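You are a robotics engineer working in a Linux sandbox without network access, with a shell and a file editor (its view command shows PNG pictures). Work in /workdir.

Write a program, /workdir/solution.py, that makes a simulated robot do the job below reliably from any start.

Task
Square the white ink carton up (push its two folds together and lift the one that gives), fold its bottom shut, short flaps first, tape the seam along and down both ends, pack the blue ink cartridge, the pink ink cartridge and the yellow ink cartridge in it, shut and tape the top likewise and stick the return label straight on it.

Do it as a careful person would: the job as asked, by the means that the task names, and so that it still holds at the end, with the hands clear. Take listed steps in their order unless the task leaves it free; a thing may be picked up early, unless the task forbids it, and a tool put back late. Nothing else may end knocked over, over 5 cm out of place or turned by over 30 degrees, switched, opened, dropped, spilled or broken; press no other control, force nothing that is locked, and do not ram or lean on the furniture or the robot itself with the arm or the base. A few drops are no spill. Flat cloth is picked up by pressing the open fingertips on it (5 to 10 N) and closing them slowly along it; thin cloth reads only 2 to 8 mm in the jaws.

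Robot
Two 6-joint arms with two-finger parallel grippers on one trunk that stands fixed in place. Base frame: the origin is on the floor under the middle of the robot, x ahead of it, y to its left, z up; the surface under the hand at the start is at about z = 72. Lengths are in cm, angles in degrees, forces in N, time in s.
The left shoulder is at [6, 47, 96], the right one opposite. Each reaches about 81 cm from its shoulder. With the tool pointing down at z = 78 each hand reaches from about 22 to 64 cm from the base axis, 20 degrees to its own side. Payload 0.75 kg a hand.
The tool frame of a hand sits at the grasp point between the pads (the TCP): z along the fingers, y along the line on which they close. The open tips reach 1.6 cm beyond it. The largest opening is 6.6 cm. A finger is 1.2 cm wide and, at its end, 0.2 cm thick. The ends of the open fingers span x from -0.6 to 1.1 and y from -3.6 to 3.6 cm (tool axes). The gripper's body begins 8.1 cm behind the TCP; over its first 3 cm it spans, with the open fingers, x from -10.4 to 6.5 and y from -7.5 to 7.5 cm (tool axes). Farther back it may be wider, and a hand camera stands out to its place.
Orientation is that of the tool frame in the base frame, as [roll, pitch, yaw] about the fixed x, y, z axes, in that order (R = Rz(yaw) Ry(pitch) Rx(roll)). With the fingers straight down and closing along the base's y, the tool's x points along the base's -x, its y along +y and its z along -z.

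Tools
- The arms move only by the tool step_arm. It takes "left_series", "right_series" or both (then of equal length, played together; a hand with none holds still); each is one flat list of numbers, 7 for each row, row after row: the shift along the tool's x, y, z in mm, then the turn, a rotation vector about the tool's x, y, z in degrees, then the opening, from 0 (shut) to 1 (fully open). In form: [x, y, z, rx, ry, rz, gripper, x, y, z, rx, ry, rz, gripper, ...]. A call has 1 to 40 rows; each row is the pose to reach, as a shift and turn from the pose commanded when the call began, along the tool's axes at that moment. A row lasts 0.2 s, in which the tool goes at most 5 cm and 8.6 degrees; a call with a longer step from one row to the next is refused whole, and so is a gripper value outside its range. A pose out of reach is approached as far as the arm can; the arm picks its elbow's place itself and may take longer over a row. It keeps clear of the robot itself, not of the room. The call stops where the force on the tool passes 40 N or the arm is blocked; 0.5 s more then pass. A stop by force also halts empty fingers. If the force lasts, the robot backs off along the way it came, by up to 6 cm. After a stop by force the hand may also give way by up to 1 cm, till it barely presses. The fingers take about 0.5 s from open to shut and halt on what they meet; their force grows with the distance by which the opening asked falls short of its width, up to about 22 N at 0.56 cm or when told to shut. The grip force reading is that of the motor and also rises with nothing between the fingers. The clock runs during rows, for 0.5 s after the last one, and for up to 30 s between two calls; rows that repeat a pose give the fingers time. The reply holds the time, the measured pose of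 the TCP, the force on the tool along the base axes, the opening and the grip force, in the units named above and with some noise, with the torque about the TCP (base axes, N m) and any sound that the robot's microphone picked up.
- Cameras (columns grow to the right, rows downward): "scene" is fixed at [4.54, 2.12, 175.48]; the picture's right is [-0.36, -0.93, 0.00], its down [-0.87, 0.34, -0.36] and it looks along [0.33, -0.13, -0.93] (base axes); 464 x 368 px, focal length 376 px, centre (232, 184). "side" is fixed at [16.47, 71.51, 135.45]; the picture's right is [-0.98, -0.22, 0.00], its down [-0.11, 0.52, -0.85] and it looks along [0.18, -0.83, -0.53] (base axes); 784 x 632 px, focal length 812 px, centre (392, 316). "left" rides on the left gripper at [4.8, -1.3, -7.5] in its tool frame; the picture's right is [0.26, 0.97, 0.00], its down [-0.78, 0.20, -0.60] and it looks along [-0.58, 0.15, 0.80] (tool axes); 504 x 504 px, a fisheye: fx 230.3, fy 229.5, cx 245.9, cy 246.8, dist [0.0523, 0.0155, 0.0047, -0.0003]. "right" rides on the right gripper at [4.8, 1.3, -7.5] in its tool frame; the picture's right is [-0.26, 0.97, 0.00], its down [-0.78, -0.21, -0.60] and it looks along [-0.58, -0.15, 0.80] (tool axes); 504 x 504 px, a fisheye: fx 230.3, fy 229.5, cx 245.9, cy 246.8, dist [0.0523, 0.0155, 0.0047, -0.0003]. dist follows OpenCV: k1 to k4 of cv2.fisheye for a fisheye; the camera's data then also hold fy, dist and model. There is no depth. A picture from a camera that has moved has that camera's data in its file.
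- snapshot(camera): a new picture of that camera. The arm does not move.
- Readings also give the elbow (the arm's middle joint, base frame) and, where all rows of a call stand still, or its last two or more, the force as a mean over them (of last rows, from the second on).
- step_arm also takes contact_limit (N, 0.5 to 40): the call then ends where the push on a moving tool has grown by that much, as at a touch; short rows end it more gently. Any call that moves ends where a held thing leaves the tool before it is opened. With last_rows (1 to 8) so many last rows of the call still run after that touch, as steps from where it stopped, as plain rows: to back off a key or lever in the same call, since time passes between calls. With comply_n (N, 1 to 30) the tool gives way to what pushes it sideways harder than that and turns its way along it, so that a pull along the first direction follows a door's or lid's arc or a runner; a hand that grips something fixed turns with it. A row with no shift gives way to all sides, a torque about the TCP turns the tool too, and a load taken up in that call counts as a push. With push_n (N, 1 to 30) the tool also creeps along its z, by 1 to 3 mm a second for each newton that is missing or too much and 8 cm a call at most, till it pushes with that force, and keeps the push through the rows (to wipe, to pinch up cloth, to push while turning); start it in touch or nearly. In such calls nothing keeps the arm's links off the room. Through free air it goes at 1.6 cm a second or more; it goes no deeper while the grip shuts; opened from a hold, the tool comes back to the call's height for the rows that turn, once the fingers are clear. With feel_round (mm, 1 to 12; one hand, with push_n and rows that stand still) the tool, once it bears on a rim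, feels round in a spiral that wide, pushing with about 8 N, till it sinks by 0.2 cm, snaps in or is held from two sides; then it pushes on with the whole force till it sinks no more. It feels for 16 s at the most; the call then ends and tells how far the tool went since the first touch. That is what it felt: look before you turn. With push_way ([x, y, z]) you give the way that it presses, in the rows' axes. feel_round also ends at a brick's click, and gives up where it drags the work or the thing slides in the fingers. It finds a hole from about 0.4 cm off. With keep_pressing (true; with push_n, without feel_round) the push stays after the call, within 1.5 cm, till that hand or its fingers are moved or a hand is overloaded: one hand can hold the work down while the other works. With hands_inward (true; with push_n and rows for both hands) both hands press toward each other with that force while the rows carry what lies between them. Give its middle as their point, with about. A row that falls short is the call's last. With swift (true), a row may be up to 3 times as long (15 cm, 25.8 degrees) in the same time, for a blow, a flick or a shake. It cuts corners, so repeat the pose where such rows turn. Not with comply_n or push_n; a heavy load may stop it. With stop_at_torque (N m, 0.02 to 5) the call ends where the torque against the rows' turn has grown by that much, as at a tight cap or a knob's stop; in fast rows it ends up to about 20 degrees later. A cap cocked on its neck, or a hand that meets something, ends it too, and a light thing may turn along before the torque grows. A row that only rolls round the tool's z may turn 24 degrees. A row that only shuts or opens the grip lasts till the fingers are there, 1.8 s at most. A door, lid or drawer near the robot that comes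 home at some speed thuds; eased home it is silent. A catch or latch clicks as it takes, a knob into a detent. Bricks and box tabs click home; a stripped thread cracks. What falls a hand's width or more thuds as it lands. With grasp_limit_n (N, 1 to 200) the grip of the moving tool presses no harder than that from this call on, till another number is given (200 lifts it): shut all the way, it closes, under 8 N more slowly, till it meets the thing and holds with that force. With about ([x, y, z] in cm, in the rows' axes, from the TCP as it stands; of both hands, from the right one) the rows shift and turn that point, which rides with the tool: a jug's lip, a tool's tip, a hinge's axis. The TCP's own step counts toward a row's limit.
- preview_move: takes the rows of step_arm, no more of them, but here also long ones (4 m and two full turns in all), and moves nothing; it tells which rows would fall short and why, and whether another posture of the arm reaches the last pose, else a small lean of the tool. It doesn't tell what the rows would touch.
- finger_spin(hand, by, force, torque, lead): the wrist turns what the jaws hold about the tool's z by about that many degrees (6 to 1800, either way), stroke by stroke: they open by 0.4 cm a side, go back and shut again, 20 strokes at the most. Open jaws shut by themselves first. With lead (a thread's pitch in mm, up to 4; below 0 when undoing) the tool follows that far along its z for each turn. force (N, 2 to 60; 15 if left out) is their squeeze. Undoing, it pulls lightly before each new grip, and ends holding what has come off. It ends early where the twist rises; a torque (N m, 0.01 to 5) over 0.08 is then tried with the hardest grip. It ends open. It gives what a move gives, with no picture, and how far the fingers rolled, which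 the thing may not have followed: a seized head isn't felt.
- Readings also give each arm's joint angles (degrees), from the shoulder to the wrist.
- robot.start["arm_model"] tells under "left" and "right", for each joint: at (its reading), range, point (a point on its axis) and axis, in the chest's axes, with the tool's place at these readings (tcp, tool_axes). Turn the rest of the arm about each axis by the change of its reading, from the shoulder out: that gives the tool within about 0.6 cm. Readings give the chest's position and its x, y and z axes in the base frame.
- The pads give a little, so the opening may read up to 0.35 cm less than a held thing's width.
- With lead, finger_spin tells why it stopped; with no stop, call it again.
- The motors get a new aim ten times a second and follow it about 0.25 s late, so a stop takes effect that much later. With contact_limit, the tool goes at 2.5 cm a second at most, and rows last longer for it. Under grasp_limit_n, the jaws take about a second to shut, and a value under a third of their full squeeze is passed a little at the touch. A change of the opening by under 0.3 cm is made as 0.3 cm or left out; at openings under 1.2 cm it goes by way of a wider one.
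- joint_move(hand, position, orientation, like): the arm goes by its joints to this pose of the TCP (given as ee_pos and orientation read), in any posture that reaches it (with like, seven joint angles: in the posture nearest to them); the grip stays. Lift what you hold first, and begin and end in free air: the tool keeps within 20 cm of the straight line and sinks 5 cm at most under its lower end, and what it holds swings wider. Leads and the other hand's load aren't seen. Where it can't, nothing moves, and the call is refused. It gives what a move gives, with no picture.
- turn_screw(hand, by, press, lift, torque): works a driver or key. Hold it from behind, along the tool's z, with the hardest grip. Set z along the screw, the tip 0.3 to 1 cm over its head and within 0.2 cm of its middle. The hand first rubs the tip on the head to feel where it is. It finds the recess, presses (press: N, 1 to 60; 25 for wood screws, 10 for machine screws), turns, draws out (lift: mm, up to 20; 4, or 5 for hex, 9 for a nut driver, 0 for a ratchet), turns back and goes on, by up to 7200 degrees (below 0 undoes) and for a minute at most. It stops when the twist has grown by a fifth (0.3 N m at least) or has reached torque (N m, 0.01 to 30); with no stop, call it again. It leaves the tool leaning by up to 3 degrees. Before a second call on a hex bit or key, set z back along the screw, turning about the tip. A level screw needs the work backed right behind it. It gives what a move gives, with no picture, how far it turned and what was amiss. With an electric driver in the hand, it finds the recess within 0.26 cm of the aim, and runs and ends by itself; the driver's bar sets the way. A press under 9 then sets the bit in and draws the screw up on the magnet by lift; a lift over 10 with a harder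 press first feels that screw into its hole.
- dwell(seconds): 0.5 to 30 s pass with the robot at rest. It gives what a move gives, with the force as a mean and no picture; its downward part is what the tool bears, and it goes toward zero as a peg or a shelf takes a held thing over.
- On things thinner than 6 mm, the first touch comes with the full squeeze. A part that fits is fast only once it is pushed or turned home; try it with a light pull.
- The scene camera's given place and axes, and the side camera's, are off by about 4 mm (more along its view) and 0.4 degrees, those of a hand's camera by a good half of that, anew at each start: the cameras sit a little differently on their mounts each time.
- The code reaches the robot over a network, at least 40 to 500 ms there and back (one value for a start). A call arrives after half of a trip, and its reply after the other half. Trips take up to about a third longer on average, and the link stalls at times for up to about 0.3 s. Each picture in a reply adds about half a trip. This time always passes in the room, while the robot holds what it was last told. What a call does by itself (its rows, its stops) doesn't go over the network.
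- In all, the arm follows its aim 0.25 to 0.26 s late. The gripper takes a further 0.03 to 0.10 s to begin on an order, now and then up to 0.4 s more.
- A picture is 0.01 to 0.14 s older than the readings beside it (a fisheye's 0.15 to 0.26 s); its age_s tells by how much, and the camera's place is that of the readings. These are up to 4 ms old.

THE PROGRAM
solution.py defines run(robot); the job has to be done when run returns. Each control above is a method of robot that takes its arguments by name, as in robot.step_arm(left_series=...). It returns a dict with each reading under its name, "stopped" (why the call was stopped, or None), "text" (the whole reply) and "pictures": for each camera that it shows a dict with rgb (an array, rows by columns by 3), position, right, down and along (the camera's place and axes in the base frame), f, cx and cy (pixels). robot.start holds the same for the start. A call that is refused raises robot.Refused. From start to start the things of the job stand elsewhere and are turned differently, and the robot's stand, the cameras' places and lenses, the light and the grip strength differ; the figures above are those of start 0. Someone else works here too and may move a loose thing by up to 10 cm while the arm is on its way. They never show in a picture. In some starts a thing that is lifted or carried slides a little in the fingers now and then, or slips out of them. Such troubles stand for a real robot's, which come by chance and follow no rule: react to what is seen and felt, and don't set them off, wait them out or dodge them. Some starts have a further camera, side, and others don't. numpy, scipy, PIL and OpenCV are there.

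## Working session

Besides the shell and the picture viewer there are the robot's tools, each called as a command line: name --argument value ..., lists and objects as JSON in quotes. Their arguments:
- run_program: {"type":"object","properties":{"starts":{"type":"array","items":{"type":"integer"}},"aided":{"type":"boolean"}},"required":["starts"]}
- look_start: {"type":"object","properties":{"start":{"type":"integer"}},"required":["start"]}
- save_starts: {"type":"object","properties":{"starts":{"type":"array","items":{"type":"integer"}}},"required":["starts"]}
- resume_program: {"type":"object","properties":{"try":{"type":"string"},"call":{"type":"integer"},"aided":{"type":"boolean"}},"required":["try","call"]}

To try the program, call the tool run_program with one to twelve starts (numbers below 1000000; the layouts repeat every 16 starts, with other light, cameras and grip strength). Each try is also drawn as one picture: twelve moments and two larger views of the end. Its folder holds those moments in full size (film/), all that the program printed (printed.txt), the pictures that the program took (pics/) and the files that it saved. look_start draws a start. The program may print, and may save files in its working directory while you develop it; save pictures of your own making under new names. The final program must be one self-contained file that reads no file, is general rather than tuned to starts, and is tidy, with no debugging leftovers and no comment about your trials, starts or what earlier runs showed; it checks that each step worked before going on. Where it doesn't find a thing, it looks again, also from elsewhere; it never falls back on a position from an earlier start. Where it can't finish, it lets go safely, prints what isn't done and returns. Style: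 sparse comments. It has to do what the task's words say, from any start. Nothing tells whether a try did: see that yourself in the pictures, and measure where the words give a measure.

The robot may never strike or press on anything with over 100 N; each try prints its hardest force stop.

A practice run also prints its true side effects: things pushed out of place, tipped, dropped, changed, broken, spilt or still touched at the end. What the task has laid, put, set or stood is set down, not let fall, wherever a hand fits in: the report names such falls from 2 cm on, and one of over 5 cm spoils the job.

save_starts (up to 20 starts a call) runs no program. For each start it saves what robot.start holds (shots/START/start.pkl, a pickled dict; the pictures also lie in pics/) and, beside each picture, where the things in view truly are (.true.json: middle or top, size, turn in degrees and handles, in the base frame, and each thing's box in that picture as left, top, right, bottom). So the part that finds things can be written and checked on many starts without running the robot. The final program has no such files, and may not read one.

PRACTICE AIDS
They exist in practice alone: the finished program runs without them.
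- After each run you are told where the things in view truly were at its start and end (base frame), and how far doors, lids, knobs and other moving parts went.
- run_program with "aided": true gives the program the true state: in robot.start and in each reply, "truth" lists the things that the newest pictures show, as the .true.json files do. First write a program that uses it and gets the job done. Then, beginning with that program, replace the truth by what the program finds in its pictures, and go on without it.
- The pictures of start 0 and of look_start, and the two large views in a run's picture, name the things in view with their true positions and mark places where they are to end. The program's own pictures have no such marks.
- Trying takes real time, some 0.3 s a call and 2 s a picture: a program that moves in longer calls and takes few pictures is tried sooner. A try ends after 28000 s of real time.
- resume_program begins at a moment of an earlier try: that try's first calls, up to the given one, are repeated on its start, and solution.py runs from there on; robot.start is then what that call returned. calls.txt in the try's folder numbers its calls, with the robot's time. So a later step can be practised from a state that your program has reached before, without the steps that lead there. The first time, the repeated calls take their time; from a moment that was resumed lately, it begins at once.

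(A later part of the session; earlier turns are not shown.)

```bash
cd /workdir; sed -n 1,420p dev/job.py
```

```text
def on_flap(hinge, angle, radius, off=0.35, along=0.):
    return apply(hinge, rot(Y, -angle) @ [off, along, radius])


def both(function):
    return {hand: function(hand) for hand in HANDS}


def series(stages):
    return both(lambda hand: [stage[hand] for stage in stages])


def lagging(rig, hands, limit):
    return any(np.linalg.norm(rig.arms[hand].lag) > limit for hand in hands)


def clear_way(rig, flat):
    """Frames through which the flat carton can slide to where the hands can open it."""
    rim, finger = apply(inverse(flat.frame), box_points(flat.box(), 2)), box_points(span([-5, -32, 3], [-0.5, -26, 5]), 2)
    lack = lambda frame, points, room: max(0, room - min(clearance(apply(frame, points), box) for box in rig.boxes('carton')))
    frames = lambda x, y, yaw, first: [flat.frame, shifted(flat.frame, first * Y), placed(x, y, TABLE, yaw)]

    def dislike(x, y, yaw, first):
        A, B, C = frames(x, y, yaw, first)
        crowded = 3 * max(lack(blend(B, C, s), rim, 1.5) for s in np.linspace(0.15, 1, 6)) + lack(C, rim, 2.5) + lack(C, finger, 1)
        return crowded + (3 * abs(x - CLEAR[0]) + abs(y - CLEAR[1]) / 2 + abs(yaw - CLEAR[2]) / 3 + abs(first) / 2) / 4

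    return frames(*min(itertools.product((48, 48.5, 49, 49.5), range(0, 11), range(-9, 7, 3), (0, 2, -2)), key=lambda place: dislike(*place)))


def draw(rig, flat, way):
    """Slides the flat carton with a hand pressing on either end."""

    def path(hand, y, height):
        def pressing(*orientation):
            tool = lambda frame, z: frame @ tip_pose([-1, y, height + z], toward(*orientation))
            return {hand: [tool(way[0], 9), *[tool(frame, 0) for frame in way], tool(way[-1], 9)]}

        return pressing(*choose(rig, itertools.product(range(0, 360, 20), (5, 14), (0, 180)), pressing, rig.room('carton'), 0.5)[0])[hand]

    paths = {'left': path('left', 8, 0.8), 'right': path('right', -22.5, 1.1)}
    to = lambda *numbers: both(lambda hand: [paths[hand][k] for k in numbers])
    approach(rig, flat, 0.5, **paths)
    rig.go(**to(1), speed=1.2, hold=0)
    rig.go(**to(1), push=both(lambda hand: -5 * Z), hold=1)
    rig.go(**to(2, 3), speed=0.8, turn=2, hold=2)
    trace(rig, 'drawn')
    rig.go(**to(3), push=both(lambda hand: 0 * Z), hold=0)
    rig.go(**to(4), hold=0)
    rig.things['carton'] = Flat(*way[-1][:2, 3], heading(way[-1][:3, 0]))


def squeeze(rig, flat):
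    """Pins the lower layer by its flap's jutting edge, pushes the right fold toward the left one and lifts it with a finger's pad."""
    level, shove, inward = (0.72, 0.5, 0.95)[rig.count['squeezes'] % 3], 0.7, flat.frame[:3, 1]

    def lifter(lean, roll):
        places = [(2, 1.3, 12, 20), (2, 1.3, 2, 20), (2, 1.3, 0, 20), (2, -0.1, 0, 20), (10, -0.2, 0, 22), (24, -0.3, 0, 25), (45, -0.3, -0.4, 28),
                  (70, 0, -0.9, 28), (95, 0, -1.2, 28), (40, 3, 8, 25)]
        return {'right': [flat.frame @ tip_pose(flat.rise(skew) + [shove - 3.5, -11.1 - out, up - 0.65], rot(Y, -lean) @ toward(90, tilt, roll),
                                                TIP - 3.3 * sin(roll) * Y) for skew, out, up, tilt in places]}

    def pin(*orientation):
        places = [(-1, 10), (-1, 2.5), (-1, level), (shove, level), (shove + 0.4, 0.45), (-1, 10)]
        return {'left': [flat.frame @ tip_pose([x - LENGTH, -0.5, z], toward(*orientation)) for x, z in places]}

    option, cost = choose(rig, itertools.product((0, 10, 20), (90, -90)), lifter, rig.room('carton'), 1, dislike=lambda lean, roll: lean / 50)
    right = lifter(*option)['right']
    boxes = [*rig.room('carton'), span([shove - LENGTH, -12, 0], [LENGTH, 13, 16], flat.frame), *hand_boxes(right[3]), *hand_boxes(right[8])]
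    option, more = choose(rig, itertools.product(range(-20, 11, 5), (44, 45, 46, 47), (90, -90)), pin, boxes, spared=3, margin=1,
                          dislike=lambda azimuth, tilt, roll: abs(azimuth) / 50)
    left = pin(*option)['left']
    if max(cost, more) > 1.6 and max(np.divide(gap(flat.frame, (way := clear_way(rig, flat))[-1]), [1, 4])) > 1:
        return draw(rig, flat, way)
    rig.swing(left=left, right=right, grip={'left': 0, 'right': 1})
    confirm(rig, flat)
    rig.count['squeezes'] += 1
    rig.go(left=left[1], right=right[1], speed=1.5)
    rig.learn(*HANDS)
    rig.go(left=left[2:4], speed=0.5, hold=0)
    rig.go(left=left[4], speed=0.1, push={'left': -10 * Z}, hold=1)
    trace(rig, 'pinned', 'side scene left')
    rig.go(right=[right[2], blend(right[2], right[3], 0.7)], speed=0.5, hold=1)
    rig.press(rig.right, rig.right.at, inward, 1.5, 7)
    right = [shifted(T, np.clip(inward @ (rig.right.at - right[3])[:3, 3], -0.5, 1.2) * inward) for T in right]
    trace(rig, 'touch')
    rig.go(right=right[4:6], speed=0.5, hold=0)
    trace(rig, 'a24', 'side scene')
    rig.go(right=right[6:9], push={'right': inward}, speed=0.8, hold=8)
    trace(rig, 'a95', 'side scene')
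    rig.go(right=[right[7], right[6], right[9]], push={'right': 0 * Z}, speed=1.2, hold=0)
    rig.go(left=left[5], push={'left': 0 * Z}, speed=1.5, hold=0)
    rig.things['carton'] = flat.at([*flat.numbers[:3], 38])


def stand(rig, flat):
    """Tips the half open carton over its far end by its upper flap, lifts it and stands it on that end."""
    depth, edge = 3, flat.frame @ pose(LENGTH * X)
    pinch = flat.rise() * [0, 0.5, 1] + [depth - 2 * LENGTH, 0, -0.15]
    tipped = lambda pitch: apply(edge, rot(Y, pitch) @ pinch)

    def stages(slant, dip, roll, turn):
        tool = lambda p, pitch, frame=edge: tip_pose(p, frame[:3, :3] @ rot(Y, pitch) @ toward(slant, 90, roll))
        end = placed(SPOT[0], -6, TABLE + 2 * LENGTH - depth, turn)
        outside, down = tipped(0) - (depth + 0.5) * edge[:3, 0], apply(end, [5.3, 0, 0.3])
        return {'right': [tool(outside + 9 * Z, dip), tool(outside + 0.5 * Z, dip), tool(tipped(0), dip), tool(tipped(0.6 * dip), dip), tool(tipped(dip + 2), dip),
                          tool(tipped(dip) * [1, 1, 0] - 2 * X + (down[2] + 1) * Z, dip + 12),
                          tool((tipped(dip) + down) / 2 * [1, 1, 0] - X + (down[2] + 5) * Z, 62, blend(edge, end, 0.5)),
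                          tool(down + 4 * Z, 90, end), tool(down, 90, end), tool(down + 6 * Z, 90, end)]}

    option, _ = choose(rig, itertools.product(range(0, 36, 5), (18, 22, 26, 30), (90, -90), range(-20, 21, 10)), stages, rig.room('carton'), 0.9,
                       dislike=lambda slant, dip, roll, turn: (slant / 40)**4 + dip / 50 + abs(turn) / 50)
    path = stages(*option)['right']
    approach(rig, flat, 0.9, right=path)
    rig.go(right=path[1:3], speed=1, hold=1)
    trace(rig, 'astride', 'side scene')
    rig.go(right=path[3], speed=0.6, grip={'right': 0.3}, ease=True, hold=0)
    rig.go(right=path[4], speed=0.6, grip={'right': 0}, ease=True)
    trace(rig, 'pinched', 'side scene')
    rig.go(right=path[5:8], speed=1.5, turn=4)
    rig.learn('right')
    trace(rig, 'hang', 'side scene')
    rig.go(right=path[8], speed=0.5, hold=1)
    trace(rig, 'down')
    rig.jaws(right=0.4)
    rig.go(right=path[9], hold=0)
    rig.things['carton'] = Carton('down', SPOT[0], -6, 90 + option[3], 45)


def half_corner(diagonal, skew):
    return (skew if diagonal > 0 else 180 - skew) / 2


def corner_opening(diagonal, skew, reach=3.3):
    return reach * sin(half_corner(diagonal, skew)) / 3.3


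def corner_grips(frame, diagonal, skew, depth, tilt, slant=0, roll=0, back=0., reach=3.3):
    """Both hands with their open jaws astride opposite upright edges, so far below the frame; the tips bear within reach of them."""
    half = half_corner(diagonal, skew)
    edge = placed(*HALF[0] * X + diagonal * HALF[1] * rot(Z, skew) @ X - depth * Z, diagonal * half)
    point = [CARD / 2 / sin(half) - reach * cos(half) * cos(slant), reach * sin(half)**2 / cos(half) * sin(slant), 0]
    grip = edge @ tip_pose(point + (back + 0.55 * cos(tilt)) * rot(Z, slant) @ X, toward(180 + slant, tilt, roll))
    return both(lambda hand: frame @ FACING[hand] @ grip)


def diagonal_heading(diagonal, skew=90):
    return heading(HALF[0] * X + diagonal * HALF[1] * rot(Z, skew) @ X)


def overbend(rig, carton):
    """Pushes two upright edges toward each other, past square, so that the walls spring back to square. A sharp edge jams if taken deep."""
    diagonal = 1 if carton.skew < 100 else -1
    reach = lambda skew: np.interp(half_corner(diagonal, skew), [27, 47, 62], [1.4, 1.9, 3.3])
    angle = 55 if diagonal < 0 else 138 + 4 * (carton.skew > 70)
    skews = [*np.linspace(carton.skew, angle, 5), (angle + 90) / 2, 90 - 4 * diagonal]
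    line = placed(*carton.frame[:3, 3], carton.yaw + diagonal_heading(diagonal, carton.skew))
    end = placed(*SPOT + [-1, 1], line[2, 3], np.clip(heading(line[:3, 0]) % 360, 68, 116))

    def stages(tilt, slant):
        def grips(skew, part, back=0):
            frame = blend(line, end, min(1, part / 4)) @ pose(R=rot(Z, -diagonal_heading(diagonal, skew)))
            return corner_grips(frame, diagonal, skew, 4.5, tilt, slant, back=back, reach=reach(skew))

        return series([grips(carton.skew, 0, 6), *map(grips, skews, range(7)), grips(skews[-1], 7, 5)])

    option, cost = choose(rig, itertools.product((45, 55, 65, 75), range(-30, 31, 10)), stages, rig.room('carton'), 0.8,
                          dislike=lambda tilt, slant: abs(slant) / 20 + (tilt < 50))
    if cost > 6:
        return carry(rig, carton, [*SPOT, 95 - diagonal_heading(diagonal, carton.skew)])
    path = stages(*option)
    opening = lambda skew, more=0.: both(lambda hand: min(1, corner_opening(diagonal, skew, reach(skew)) + more))
    approach(rig, carton, opening(carton.skew, 0.4)['left'], **path)
    rig.go(**both(lambda hand: path[hand][1]), speed=1, hold=1)
    rig.learn(*HANDS)
    rig.jaws(**opening(carton.skew, 0.03), wait=1)
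    trace(rig, 'astride')
    for k, skew in enumerate(skews[1:], 2):
        went = rig.go(**both(lambda hand: path[hand][k]), grip=opening(skew), ease=True, speed=0.6, turn=3, hold=18 * (k == 5))
        trace(rig, 'skew%d' % skew, '')
        if not went or lagging(rig, HANDS, 3.5):
            break
    rig.jaws(left=1, right=1, wait=1)
    rig.go(**both(lambda hand: path[hand][-1]), hold=0)
    rig.things['carton'] = carton.at([*end[:2, 3], heading(end[:3, 0]) - diagonal_heading(diagonal), 90])


def squared(carton):
    return 78 < carton.skew < 103


def square_up(rig):
    carton = find(rig, rig.things['carton'], Flat(*SPOT, 0, 35))
    if isinstance(carton, Carton):
        return squared(carton) or overbend(rig, carton)
    return stand(rig, carton) if carton.skew > 24 else squeeze(rig, carton)


def flip(rig, carton):
    """Turns the carton over about a diagonal, clamped between both hands."""
    depth, line = 4.75, carton.yaw + diagonal_heading(-1, carton.skew)
    start = carton.frame @ pose(-depth * Z)

    def frames(x, y, sense, way):
        turned = lambda part, z: pose([x, y, z], rot(rot(Z, way) @ X, 180 * sense * part) @ rot(Z, way - line) @ start[:3, :3])
        return [turned(0, start[2, 3]), *[turned(part, np.interp(part, [0, 0.6, 1], [90.5, 91.5, 80])) for part in np.linspace(0, 1, 9)], turned(1, 77.3)]

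    def stages(tilt, *place):
        tilts = [tilt, *(90 + (tilt - 90) * np.cos(np.linspace(0, math.pi, 9))), 180 - tilt]
        grips = lambda frame, tilt, back=0: corner_grips(frame, -1, carton.skew, 0, tilt, roll=180, back=back)
        way = frames(*place)
        return series([grips(start, tilt, 6), grips(start, tilt), *map(grips, way, tilts), grips(way[-1], tilts[-1], 4)])

    option, _ = choose(rig, itertools.product((55, 62, 70), (40, 43), (-7, -4, -1), (1, -1), (80, 90, 100)), stages, rig.room('carton'), 0.7,
                       dislike=lambda tilt, x, y, sense, way: (70 - tilt) / 30 + abs(y + 4) / 20 + (100 - way) / 100)
    path = stages(*option)
    part = lambda first, last: both(lambda hand: path[hand][first:last])
    clamp = lambda way, force: {'left': -force * rot(Z, way) @ X, 'right': force * rot(Z, way) @ X}
    approach(rig, carton, 0.7, **path)
    rig.go(**part(1, 2), speed=1, hold=0)
    rig.go(**part(1, 2), push=clamp(line, 10), hold=1)
    rig.go(**part(2, 3), push=clamp(option[-1], 11), speed=1.2, turn=3, hold=1)
    trace(rig, 'clamped')
    rig.go(**part(3, 4), speed=1, hold=1)
    trace(rig, 'up', 'side scene')
    rig.go(**part(4, 12), speed=1.5, turn=5, hold=1)
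    trace(rig, 'over', 'side scene')
    rig.go(**part(12, 13), speed=0.6, hold=1)
    trace(rig, 'down')
    rig.go(**part(12, 13), push=clamp(0, 0), hold=1)
    rig.go(**part(13, 14), speed=1.5, hold=0)
    end = frames(*option[1:])[-1]
    rig.things['carton'] = Carton('up', *end[:2, 3], heading(end[:3, 0]), 180 - carton.skew)


def turn_over(rig):
    carton = find(rig, rig.things['carton'])
    unturned = Carton('down', *carton.numbers[:4], 90, 90, 90, 90)
    if carton.way == 'up' and taped(unturned, carton.view):
        carton = find(rig, unturned)
    return carton.way == 'up' or flip(rig, carton)


def astray(carton, place=WORKING, slack=1.):
    return np.linalg.norm(carton.middle - place[:2]) > 2 * slack or abs(carton.yaw - place[2]) > 6 * slack


def carry(rig, carton, place):
    """Lifts the open carton by a long flap and sets it down at a place; sliding would skew it."""

    def plan(hand):
        def stages(side, along, lean, roll, turn):
            pinch = inverse(carton.frame) @ carton.hinge(HANDS[side], 'long') @ tip_pose([0, along, FLAP - 3], toward(90, lean, roll))
            tool = lambda s, z: placed(*carton.middle + s * (place[:2] - carton.middle), carton.frame[2, 3] + z, carton.yaw + s * turn) @ pinch
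            return {hand: [tool(0, 6), tool(0, 0), *[tool(s, 2) for s in np.linspace(0, 1, 6)], tool(1, 0), tool(1, 5)]}

        turns = wrap(place[2] - carton.yaw, 180) * np.array([1, 0.5])
        option, cost = choose(rig, itertools.product((0, 1), (0, -3, 3), range(-24, 25, 8), (0, 180), [*turns, turns[0] - 180 * np.sign(turns[0])]), stages,
                              rig.room('carton'), 0.7, dislike=lambda side, along, lean, roll, turn: abs(along) / 10 + abs(lean) / 80 + 2 * (turn == turns[1] != 0))
        return cost, hand, stages(*option)[hand], option[-1]

    _, hand, path, turn = min(map(plan, HANDS))
    approach(rig, carton, 0.7, **{hand: path})
    rig.go(**{hand: path[1]}, speed=1.2, hold=1)
    rig.jaws(**{hand: 0})
    rig.go(**{hand: path[2:-2]}, speed=1.2, turn=4, hold=1)
    trace(rig, 'carried', '')
    rig.go(**{hand: path[-2]}, speed=0.5, hold=1)
    rig.jaws(**{hand: 0.4})
    rig.go(**{hand: path[-1]}, hold=0)
    rig.things['carton'] = carton.at([*place[:2], carton.yaw + turn])


def steer(rig, carton, place=WORKING):
    """Turns and slides the carton toward a place by its edges."""
    turn = place[2] - carton.yaw

    def stages(diagonal, part, tilt, slant):
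        end = carton.at([*place[:2], carton.yaw + part * turn]).frame
        grips = lambda frame, back=0: corner_grips(frame, diagonal, carton.skew, 2.5, tilt, slant, back=back)
        return series([grips(carton.frame, 4), *[grips(blend(carton.frame, end, s)) for s in np.linspace(0, 1, 4)], grips(end, 4)])

    tilts = (60, 70) if min(carton.bent.values()) < -20 else (40, 50, 60)
    option, _ = choose(rig, itertools.product((1, -1), np.linspace(0, 1, 21), tilts, (0, -20, 20)), stages, rig.room('carton'), 0.7,
                       dislike=lambda diagonal, part, tilt, slant: abs(turn) * (1 - part) / 5 + abs(slant) / 80)
    path = stages(*option)
    approach(rig, carton, corner_opening(option[0], carton.skew), **path)
    rig.go(**both(lambda hand: path[hand][1]), speed=1, hold=1)
    rig.go(**both(lambda hand: path[hand][2:-1]), speed=1.2, turn=3, hold=1)
    trace(rig, 'steered', '')
    rig.go(**both(lambda hand: path[hand][-1]), grip=both(lambda hand: 1), hold=1)
    rig.things['carton'] = carton.at([*place[:2], carton.yaw + option[1] * turn])


def fingertip(rig, hand, points, boxes, allowed, spared=2.4):
    """Poses that lead shut fingertips along some points."""
    shifts = np.array([pose(point) for point in points])

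    def along(*orientation):
        return {hand: shifts @ tip_pose([0, 0, 0], toward(*orientation))}

    option, _ = choose(rig, [o for o in ORIENTATIONS if allowed(toward(*o)[:, 2])], along, boxes, spared=spared,
                       dislike=lambda azimuth, tilt, roll: tilt / 200)
    return list(along(*option)[hand])


def splay(rig, carton, kind):
    """Bends a pair of flaps outward to make room for the hand."""
    angle = {'long': 75, 'short': 90}[kind]

    def path(hand):
        points = [on_flap(carton.hinge(hand, kind), a, 6, -0.4) for a in np.linspace(35, -angle, 5)]
        boxes = [*rig.room('carton'), carton.beyond(hand, kind), carton.box(flaps=False), *carton.flaps(OTHER[kind])]
        return fingertip(rig, hand, [points[0] + 5 * Z, *points, points[-1] + 4 * Z, points[-1] + 10 * Z], boxes, lambda z: z[2] < -0.85)

    paths = both(path)
    approach(rig, carton, 0, **paths)
    rig.go(**both(lambda hand: paths[hand][1:-2]), speed=1.2)
    rig.wait(6)
    rig.go(**both(lambda hand: paths[hand][-2:]), speed=1.5)
    carton.bend(**{kind: -0.5 * angle})
    trace(rig, 'splayed')


def pinch(rig, carton, kind, hands):
    """Holds the empty carton by upright flaps, lest it slide; held at both ends it is square."""

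    def path(hand):
        def stages(along, lean, roll):
            return {hand: [carton.hinge(hand, kind) @ tip_pose([0, along, FLAP + z], toward(90, lean, roll)) for z in (2.5, -3)]}

        option, _ = choose(rig, itertools.product((0, -2, 2), range(-32, 33, 8), (0, 180)), stages,
                           [*rig.room('carton'), *carton.flaps(OTHER[kind]), carton.beyond(hand, kind)], 0.8,
                           dislike=lambda along, lean, roll: abs(along) / 10 + abs(lean) / 80)
        return stages(*option)[hand]

    paths = {hand: path(hand) for hand in hands}
    approach(rig, carton, 0.8, **paths)
    rig.go(**{hand: paths[hand][1] for hand in hands}, speed=1.2, hold=1)
    rig.jaws(**{hand: 0 for hand in hands})
    trace(rig, 'pinched')


def let_go(rig, hand):
    rig.jaws(**{hand: 0.5}, wait=2)
    rig.go(**{hand: shifted(rig.arms[hand].goal, 5 * Z)}, hold=0)


def fold(rig, carton, kind, hands, angle):
    """Pushes flaps over with the fingertips, which stay on them."""

    def path(hand):
        hinge, start = carton.hinge(hand, kind), min(0, carton.bent[hand, kind])
        along = (3.2 if hand == 'left' else -3.2) * (len(hands) - 1)
        arc = zip(np.linspace(start - 10, angle, 6), np.linspace(6, 5 + 0.6 * (kind == 'long'), 6))
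        points = [on_flap(hinge, a, r, along=along) for a, r in ((start - 30, 11), (start - 25, 8), *arc)]
        boxes = [*rig.room('carton'), *([carton.box(flaps=False)] if kind == 'long' else carton.walls() + carton.flaps('long'))]
        boxes += [carton.beyond(hand, kind)] if len(hands) > 1 else hand_boxes(rig.arms[OTHER[hand]].goal)
        return fingertip(rig, hand, points, boxes, lambda z: z @ hinge[:3, 0] < (0.47 if start < -20 else 0.2) * z[2])

    paths = {hand: path(hand) for hand in hands}
    rig.swing(**paths, grip={hand: 0 for hand in hands})
    rig.learn(*hands)
    if len(hands) > 1:
        confirm(rig, carton)
    rig.go(**{hand: paths[hand][1:5] for hand in hands}, speed=1.2, hold=0)
    trace(rig, 'half', '')
    rig.go(**{hand: paths[hand][5:] for hand in hands}, speed=1.2)
    trace(rig, 'folded', 'side scene')
    carton.bent.update({(hand, kind): 50 for hand in hands})


def withdraw(rig, carton, kind, hands):
    """Lets folded flaps come up gently."""
    path = lambda hand: [tip_pose(on_flap(carton.hinge(hand, kind), a, r), rig.arms[hand].goal[:3, :3]) for a, r in ((60, 6), (35, 7.5), (20, 11))]
    rig.go(**{hand: path(hand) for hand in hands}, push={hand: 0 * Z for hand in hands}, speed=1.5, hold=0)


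def crease(rig, carton, hand):
    """Pinches a folded short flap against its wall, so that it stays down; gives the hand's way out, and to the wall's outside."""
    hinge = carton.hinge(hand, 'short')

    def stages(azimuth, tilt, along):
        places = ((1.7, 9, 10), (1.7, -2.7, 0), (0.5, -2.7, 0), (2.2, -0.6, 0), (2.2, 2.5, 0), (1.5, 9.5, 10), (-1.3, 2.5, 0), (-1.3, -2, 0))
        return {hand: [hinge @ tip_pose([-inside, along, z], toward(azimuth, tilt + more)) for inside, z, more in places]}

    options = itertools.product([side + turn for side in (90, -90) for turn in (-20, -10, 0, 10, 20)], (0, 8, 16), (-2, -1, 0, 1, 2))
    option, _ = choose(rig, options, stages, [*rig.room('carton'), *carton.flaps('long'), *hand_boxes(rig.arms[OTHER[hand]].goal)], 1,
                       dislike=lambda azimuth, tilt, along: abs(abs(azimuth) - 90) / 100 + abs(along) / 20)
    above, astride, shut, loose, free, clear, *behind = stages(*option)[hand]
    withdraw(rig, carton, 'short', [hand])
    rig.swing(**{hand: [above, astride, shut]}, grip={hand: 1})
    rig.learn(hand)
    rig.go(**{hand: astride}, speed=1.2, push={hand: -4 * Z}, hold=1)
    trace(rig, 'astride', '')
    if lagging(rig, [hand], 1.9):
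        raise Again('a finger has met the rim')
    rig.go(**{hand: shut}, speed=0.3, grip={hand: 0.26}, ease=True)
    trace(rig, 'creased', 'side scene')
    rig.wait(5)
    rig.go(**{hand: loose}, speed=0.5, grip={hand: 1}, ease=True, push={hand: 0 * Z}, hold=1)
    carton.bent[hand, 'short'] = 95
    return [free, clear], [free, *behind]


def shut_short(rig, carton):
    """Folds and creases the bottom's short flaps in turn, while the other hand backs the carton."""
    pinch(rig, carton, 'short' if carton.bent['right', 'short'] < 20 else 'long', HANDS if carton.bent['left', 'short'] < 20 else ['right'])
    if not rig.left.grip and carton.bent['left', 'short'] < 20:
        let_go(rig, 'left')
    fold(rig, carton, 'short', ['left'], 102)
    away, behind = crease(rig, carton, 'left')
    rig.go(left=behind[0], hold=0)
    rig.go(left=behind[1], grip={'left': 0}, hold=1)
    rig.go(left=behind[2], speed=1.2, hold=0)
    trace(rig, 'backed', 'scene')
    let_go(rig, 'right')
    fold(rig, carton, 'short', ['right'], 102)
```

```bash
cd /workdir; sed -n 420,800p dev/job.py
```

```text
    fold(rig, carton, 'short', ['right'], 102)
    rig.go(right=crease(rig, carton, 'right')[0], left=[behind[1], away[1]], hold=0)
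    trace(rig, 'sprung')


def shut(rig, carton):
    """Folds the long flaps. The cartridges bar creasing the top's right short flap, so it is held down till a long one traps it."""
    if carton.way == 'up':
        fold(rig, carton, 'short', HANDS, 104)
        rig.go(left=crease(rig, carton, 'left')[0], hold=0)
        rig.save('creased')
    else:
        pinch(rig, carton, 'long', ['right'])
    fold(rig, carton, 'long', ['left'], 92)
    rig.go(left=rig.left.goal, push={'left': -15 * Z}, hold=1)
    trace(rig, 'pressed')
    if carton.way == 'down':
        rig.jaws(right=0.5, wait=2)
    rig.go(right=shifted(rig.right.goal, (99 - rig.right.tip[2]).clip(0, 10) * Z), hold=0)
    fold(rig, carton, 'long', ['right'], 95)
    rig.wait(6)
    withdraw(rig, carton, 'long', HANDS)
    carton.bend(short=88, long=52)
    trace(rig, 'shut', 'side scene')


def close(rig):
    carton = find(rig, rig.things['carton'])
    if min(carton.bent.values()) > 35:
        return True
    creased = min(carton.bent[hand, 'short'] for hand in HANDS) > 80
    if carton.way == 'down' and max(carton.bent.values()) < 20 and not squared(carton):
        return overbend(rig, carton)
    if astray(carton, FOLDING, 1.3):
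        return (carry if carton.way == 'down' else steer)(rig, carton, FOLDING)
    rig.things['carton'] = carton = carton.at([*carton.numbers[:3], 90])
    return shut(rig, carton) if creased or carton.way == 'up' else shut_short(rig, carton)


def release(rig, opening):
    arm = rig.right
    rig.held, arm.load, arm.cargo, arm.point = None, 0, NOTHING, TIP
    rig.jaws(right=opening, options={'grasp_limit_n': 200})


def check_hold(rig, width):
    if abs(rig.right.opening - width) > 0.9:
        lost = rig.held
        release(rig, 0.8)
        raise Again(f'the {lost} is not in the hand')


def put_back(rig):
    """Lays what the right hand holds where it belongs."""
    rig.swing(right=rig.way_back)
    rig.go(right=rig.way_back[1:-1], speed=1)
    release(rig, 0.8)
    rig.go(right=rig.way_back[-1], speed=2, hold=1)


def pack(rig, carton, cartridge, slot):
    """Stands a cartridge across the carton, clear of the left short flap's swing."""
    arm = rig.right
    place = carton.frame @ pose([slot, 0, (0.35 if abs(slot) < 2.2 else 0.8) + CARTRIDGE[2] - RIM['up']])

    def stages(side, tilt, lean, shift, turned):
        grip = tip_pose([0, shift, 0.6], toward(side, tilt))
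        pick, put = cartridge.frame @ pose(R=rot(Y, lean)) @ grip, place @ pose(R=rot(Z, turned)) @ grip
        return {'right': [shifted(pick, 9 * Z), pick, shifted(put, 17 * Z), put]}

    option, _ = choose(rig, itertools.product((90, -90), range(-15, 21, 5), (0, -8, 8), (0, -1, 1), (0, 180)), stages,
                       rig.room('carton', cartridge.name, *packed(rig)) + carton.cover(), 0.65, spared=0, margin=1,
                       dislike=lambda side, tilt, lean, shift, turned: abs(tilt) / 100 + abs(lean) / 20 + abs(shift) / 5)
    over, pick, above, put = path = stages(*option)['right']
    approach(rig, cartridge, 0.8, 'right', right=path)
    rig.go(right=pick, speed=1.2)
    rig.jaws(right=0, options={'grasp_limit_n': 14})
    rig.held, rig.way_back, arm.cargo = cartridge.name, [over, pick, over], apply(inverse(pick), box_points(cartridge.box(), 3))
    trace(rig, 'gripped')
    rig.go(right=over, speed=1.5)
    check_hold(rig, 2.9)
    rig.swing(right=[above, put])
    rig.go(right=shifted(put, 7 * Z), speed=2)
    rig.learn('right')
    check_hold(rig, 2.9)
    rig.go(right=put, speed=1)
    trace(rig, 'put', 'scene side')
    rig.things[rig.held] = cartridge.at([*place[:2, 3], carton.yaw])
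    release(rig, 0.56)
    rig.go(right=above, speed=2)


def packed(rig):
    inside = lambda thing: (np.abs(apply(inverse(rig.things['carton'].frame), thing.frame[:3, 3])[:2]) < HALF).all()
    return [name for name in CARTRIDGES if inside(rig.things[name])]


def fill(rig):
    carton = find(rig, rig.things['carton'])
    left_out = [rig.things[name] for name in CARTRIDGES if name not in packed(rig)]
    upright = [kind for kind in ('long', 'short') if max(carton.bent[hand, kind] for hand in HANDS) > -20]
    if not left_out:
        return all([rig.things.pop(name) for name in CARTRIDGES])
    if astray(carton, FOLDING, 1 if len(upright) == 2 else 2.5):
        return steer(rig, carton, FOLDING)
    if upright:
        return splay(rig, carton, upright[0])
    cartridge = min(left_out, key=lambda thing: thing.numbers[0])
    return pack(rig, carton, cartridge if cartridge.view is carton.view else find(rig, cartridge), 6 - 4 * len(left_out))


GUN_GRIP = pose([-19, 3.3, -0.9], np.diag([1., -1, -1]))
GUN_BODY = span([-16.3, -1.2, -2.9], [1.2, 11.3, 2.9])


def gun_path(rig, gun):
    """From lying to hanging: the head stays down while the handle, rising, tips in the jaws."""

    def stages(yaw, back):
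        grip = gun.frame @ GUN_GRIP @ pose(R=rot(Z, yaw))
        rise = lambda angle: shifted(grip, 19 * sin(angle) * Z + (19 - back) * (1 - cos(angle)) * gun.frame[:3, 0])
        inward = unit((SHOULDER['right'] - grip[:3, 3]) * [1, 1, 0])
        return {'right': [grip @ pose(-10 * Z), *map(rise, (0, 23, 46)), shifted(rise(46), 9 * Z + back / 3 * inward)]}

    option, _ = choose(rig, itertools.product(range(-10, 11, 2), (0, 10, 20)), stages, rig.room('gun'), 0.7,
                       dislike=lambda yaw, back: abs(yaw) / 10 + back / 100)
    return stages(*option)['right']


def take_gun(rig, gun):
    arm, path = rig.right, gun_path(rig, gun)
    approach(rig, gun, 0.8, 'right', right=path)
    rig.go(right=path[1], speed=1.2)
    rig.jaws(right=0, options={'grasp_limit_n': 16})
    rig.held, rig.way_back = 'gun', gun_path(rig, rig.home)[::-1]
    check_hold(rig, 2.2)
    arm.load, arm.load_at = 2.5, TIP
    rig.go(right=path[2:4], speed=1.2, hold=1)
    rig.jaws(right=0, wait=1, options={'grasp_limit_n': 200})
    arm.load, arm.load_at = 5, np.array([5, -1.5, 4])
    rig.go(right=path[4], speed=1.2)


class Seam:
    """Leads the gun's roller: x along the seam from the right end, z above the shut flaps."""

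    def __init__(self, rig, frame):
        self.rig, self.frame = rig, frame
        self.look(46, 34, 20)

    def look(self, *droops):
        arm = self.rig.right
        check_hold(self.rig, 2.2)
        self.hold, self.droop = see_held_gun(self.rig, *droops)
        arm.point, arm.load_at, arm.cargo = self.hold[:3, 3], apply(self.hold, [-12, 5, 0]), apply(self.hold, box_points(GUN_BODY, 3))
        self.at, goal = (apply(inverse(self.frame) @ tool, arm.point) for tool in (arm.at, arm.goal))
        self.lag = goal - self.at

    def pose(self, place, lean):
        return self.frame @ pose(place, rot(Y, lean) @ np.column_stack([-Z, -X, Y])) @ inverse(self.hold)

    def hover(self, x, z, lean, via=()):
        for _ in range(3):
            lead = self.lag.clip(-1, 1)
            way = [self.pose(lead + [x, 0, z], lean) for x, z, lean in (*via, (x, z, lean))]
            self.rig.go(right=way, push={'right': 0 * Z}, speed=0.8, hold=2)
            self.look(self.droop)
            seam_report(self, (x, z, lean), 0 * Z)
            if np.linalg.norm((self.at - [x, 0, z]) * [1, 1, 0.7]) < 0.5:
                break
            via = ()

    def roll(self, x, z, lean, way, force, still=1):
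        """Goes one step, pressing one way, with the gun as it now sits in the jaws; tells whether tape was heard to run."""
        goal = np.where(way, self.at, [x, self.at[1] - np.clip(self.at[1], -0.8, 0.8), z])
        self.rig.press(self.rig.right, self.pose(goal, lean), self.frame[:3, :3] @ way, force, still)
        self.look(self.droop)
        seam_report(self, (x, z, lean), force * way)
        return self.rig.heard('rip') > 0

    def lay(self, places, way, force):
        """Rolls through some places; where no tape is heard to run, it goes back and presses harder."""
        places, heard = np.array(places), 0
        for more in (0, 0.7, 1.5, 2.5):
            self.roll(*self.at[::2], places[heard, 2], way, force + more, still=6)
            for k in range(heard + 1, len(places)):
                if self.roll(*places[k], way, force + more):
                    heard = k
                if self.rig.heard('snap'):
                    raise Again('the tape has torn')
                if np.abs(places[k] - places[heard])[:2].max() > 3.2:
                    break
            else:
                return
            self.hover(*places[heard] - 0.7 * way[[0, 2, 1]])
        raise Again('the tape does not run')


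def tape(rig, carton, gun):
    """The left hand holds the flaps down, first astride the seam and then beside it, while the right one runs the gun."""
    top, end = shifted(carton.frame, 0.52 * Z), HALF[0] + CARD / 2 + ROLLER
    astride = lambda z: top @ tip_pose([5, 0, z], toward(180, 40))
    beside = lambda z: top @ tip_pose([4, -5.6, z], toward(123, 40, -90))
    along = [(x, ROLLER, np.interp(x, [-7, 10], [5, 28])) for x in np.linspace(-9.9, 10, 8)]
    near, far = [(-end, z, -28) for z in (-5.7, -3.8, -1.9)], [(end, z, 61) for z in (-2, -3.7, -5.4)]
    approach(rig, carton, 1, left=[astride(9), astride(0)])
    rig.go(left=astride(0.2), speed=1, hold=1)
    rig.go(left=astride(0.2), push={'left': -14 * Z}, hold=1)
    trace(rig, 'held', 'side scene')
    take_gun(rig, gun)
    rig.save('gun')
    seam = Seam(rig, top)
    rig.swing(right=[seam.pose([x, 0, z], lean) for x, z, lean in ((-end - 2.5, 5, -15), near[0], along[3], far[-1])], speed=2.5)
    rig.learn('right')
    rig.heard('snap')
    seam.look(seam.droop)
    seam.hover(-end - 0.7, *near[0][1:])
    seam.lay(near, X, 2.8)
    seam.frame = top @ pose(np.clip(seam.at[0] + end, -0.8, 0.8) * X)
    trace(rig, 'leg', 'side scene')
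    seam.hover(along[0][0], 2.1, 5, via=[(-end - 0.7, -1, -28), (-end - 0.4, 2.2, -15)])
    seam.lay(along[:3], -Z, 4)
    carton.bend(short=90, long=90)
    rig.go(left=astride(4), push={'left': 0 * Z}, hold=0)
    rig.go(left=[beside(3), beside(0.2)], grip={'left': 0}, ease=True, speed=1.5, hold=1)
    rig.go(left=beside(0.2), push={'left': -14 * Z}, hold=1)
    rig.save('beside')
    seam.lay(along[2:], -Z, 4)
    seam.hover(end + 0.7, *far[0][1:], via=[(10.4, 2.2, 34), (end + 0.7, 1.2, 61)])
    seam.lay(far, -X, 2.8)
    trace(rig, 'leg', 'side scene')
    for lean in (50, 42, 34, 26):
        seam.roll(*seam.at[::2], lean, -X, 2)
        if rig.heard('snap'):
            break
    rig.go(right=[seam.pose([end + 3, 0, -4.5], 44), seam.pose([end + 3.5, 0, 6], 40)], push={'right': 0 * Z}, speed=1.5, hold=1)
    rig.go(left=beside(9), push={'left': 0 * Z}, hold=1)
    trace(rig, 'taped', 'side scene')
    rig.count['strips', carton.way] += 1
    put_back(rig)
    rig.things['gun'] = rig.home


def bare(carton, view, length, ys):
    """How much of a stretch of the shut carton's seam shows no tape."""
    places = apply(carton.frame, np.dstack(np.meshgrid(np.arange(-length, length + 1), ys, 0.52)))
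    return view.camera.sample(places, view.pale).mean()


def taped(carton, view):
    return bare(carton, view, 10, [-0.8, 0.8]) < 0.2


def seal(rig):
    carton = find(rig, rig.things['carton'])
    print('  bare', bare(carton, carton.view, 10, [-0.8, 0.8]))  #D
    if rig.count['strips', carton.way] and taped(carton, carton.view):
        return True
    gun = rig.things['gun']
    return steer(rig, carton) if astray(carton) else tape(rig, carton, gun if gun.view is carton.view else find(rig, gun))


HANGING = 10.3


def stick(rig, carton, label):
    """Peels the label off by its free end, lands the other end first and lays it down from there."""
    place = carton.frame @ placed(0, -2.8, 0.52, 180)

    def picking(roll, dip):
        pinch = label.frame @ tip_pose([1.1 - LABEL[0], 0, 0], toward(0, 90 - dip, roll))
        raised = shifted(pinch, label.frame[:3, :3] @ [-3, 0, 9])
        return {'left': [shifted(pinch, -4 * label.frame[:3, 0]), pinch, pinch @ pose(-2 * Z), raised, shifted(raised, 7 * Z),
                         laying(roll, 38, 7), laying(roll, 7)]}

    def laying(roll, angle, above=0.):
        return place @ tip_pose([LABEL[0] - HANGING * cos(angle), 0, HANGING * sin(angle) + above], toward(0, 65, roll))

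    (roll, dip), _ = choose(rig, itertools.product((90, -90), (15, 20, 25, 30, 35)), picking, rig.room('label', 'carton'), 0.4,
                            dislike=lambda roll, dip: abs(dip - 22) / 50)
    path = picking(roll, dip)['left']
    approach(rig, label, 0.45, left=path)
    rig.go(left=path[1], speed=1, hold=1)
    rig.jaws(left=0)
    trace(rig, 'pinched', 'side scene')
    rig.go(left=path[2:5], speed=1, hold=0)
    rig.go(left=path[5], speed=2, hold=0)
    rig.go(left=laying(roll, 38, 2), speed=1)
    rig.learn('left')
    trace(rig, 'over', 'side scene')
    rig.go(left=[laying(roll, 38, -0.6), *[laying(roll, angle) for angle in (28, 20, 12)]], speed=0.5, hold=1)
    trace(rig, 'laid', 'side scene')

    def pressing(tilt, turn):
        return {'right': [place @ tip_pose([x, 0, z], toward(180, tilt, turn)) for x, z in ((5, 6), (5, 0), (-5, 0))]}

    option, _ = choose(rig, itertools.product((10, 20, 30, 40), (0, 180)), pressing, rig.room('carton'), 0.6)
    over = lambda x, z: place @ tip_pose([x, 0, z], toward(180, *option))

    def dab(x):
        rig.go(right=[over(x, 1.2), over(x, 0)], push={'right': 0 * Z}, speed=0.8, hold=0)
        rig.go(right=over(x, 0), push={'right': -6 * Z}, hold=1)

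    rig.swing(right=pressing(*option)['right'], grip={'right': 0.65})
    rig.learn('right')
    for x in (5, 3.5, 2, 0.5):
        dab(x)
        if x > 1:
            rig.go(right=over(x, 1.2), push={'right': 0 * Z}, hold=0)
    rig.go(left=laying(roll, 7), speed=0.6, hold=0)
    rig.jaws(left=0.25)
    rig.go(left=shifted(laying(roll, 7), place[:3, :3] @ [-3, 0, 0.8]), speed=0.5, hold=0)
    rig.go(left=shifted(laying(roll, 7), place[:3, :3] @ [-10, 0, 7]), speed=1.5, hold=0)
    trace(rig, 'let go', 'side scene')
    for x in (0.5, -1, -2.4, -3.8, -5.1):
        if x < 0:
            dab(x)
        rig.go(right=over(x, 1.2), push={'right': 0 * Z}, hold=0)
    rig.go(right=over(-5, 9), hold=0)
    trace(rig, 'labelled', 'side scene')


def label_it(rig):
    carton, label = find(rig, rig.things['carton']), rig.things['label']
    print('  bare', bare(carton, carton.view, 4, [-1, 0]))  #D
    if bare(carton, carton.view, 4, [-1, 0]) > 0.7 and label.view is not carton.view:
        return True
    return steer(rig, carton) if astray(carton, slack=2) else stick(rig, carton, label if label.view is carton.view else find(rig, label))


def recover(rig):
    """Puts back what is in the hand, eases off and rises."""
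    if rig.held:
        rise = np.clip(100 - apply(rig.right.at, rig.right.point)[2], 0, 14)
        rig.go(right=rig.right.aim, push={'right': 0 * Z}, hold=0)
        rig.go(right=shifted(rig.right.goal, rise * Z), speed=1.5)
        put_back(rig)
    rig.go(**both(lambda hand: rig.arms[hand].aim), push=both(lambda hand: 0 * Z), grip=both(lambda hand: max(rig.arms[hand].grip, 0.3)))
    rig.go(**both(lambda hand: shifted(rig.arms[hand].goal, np.clip(100 - rig.arms[hand].tip[2], 0, 6) * Z)), hold=0)


def persist(rig, step, rounds):
    """Each round of a step begins with a look, and either finds the step done or takes it further."""
    for _ in range(rounds):
        try:
            if step(rig):
                return
        except Again as why:
            print(f'Again: {why}.')
            with contextlib.suppress(Again):
                recover(rig)
        rig.save('round')
    raise Failed('it does not work out')


STEPS = [('find the things', survey, 1), ('square the carton up', square_up, 14), ('fold its bottom shut', close, 9), ('tape its bottom', seal, 7),
         ('turn it over', turn_over, 5), ('pack the cartridges', fill, 16), ('fold its top shut', close, 7), ('tape its top', seal, 7),
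         ('stick the label on', label_it, 6)]


def run(robot):
    rig, left_to_do = Rig(robot), list(STEPS)
    try:
        while left_to_do:
            persist(rig, *left_to_do[0][1:])
            left_to_do.pop(0)
    except (Failed, robot.Refused) as why:
        print(f'Stopped, since {why}. Not done: ' + '; '.join(name for name, _, _ in left_to_do) + '.')
        with contextlib.suppress(Again, robot.Refused):
            recover(rig)
            rig.swing(**PARKED)
```

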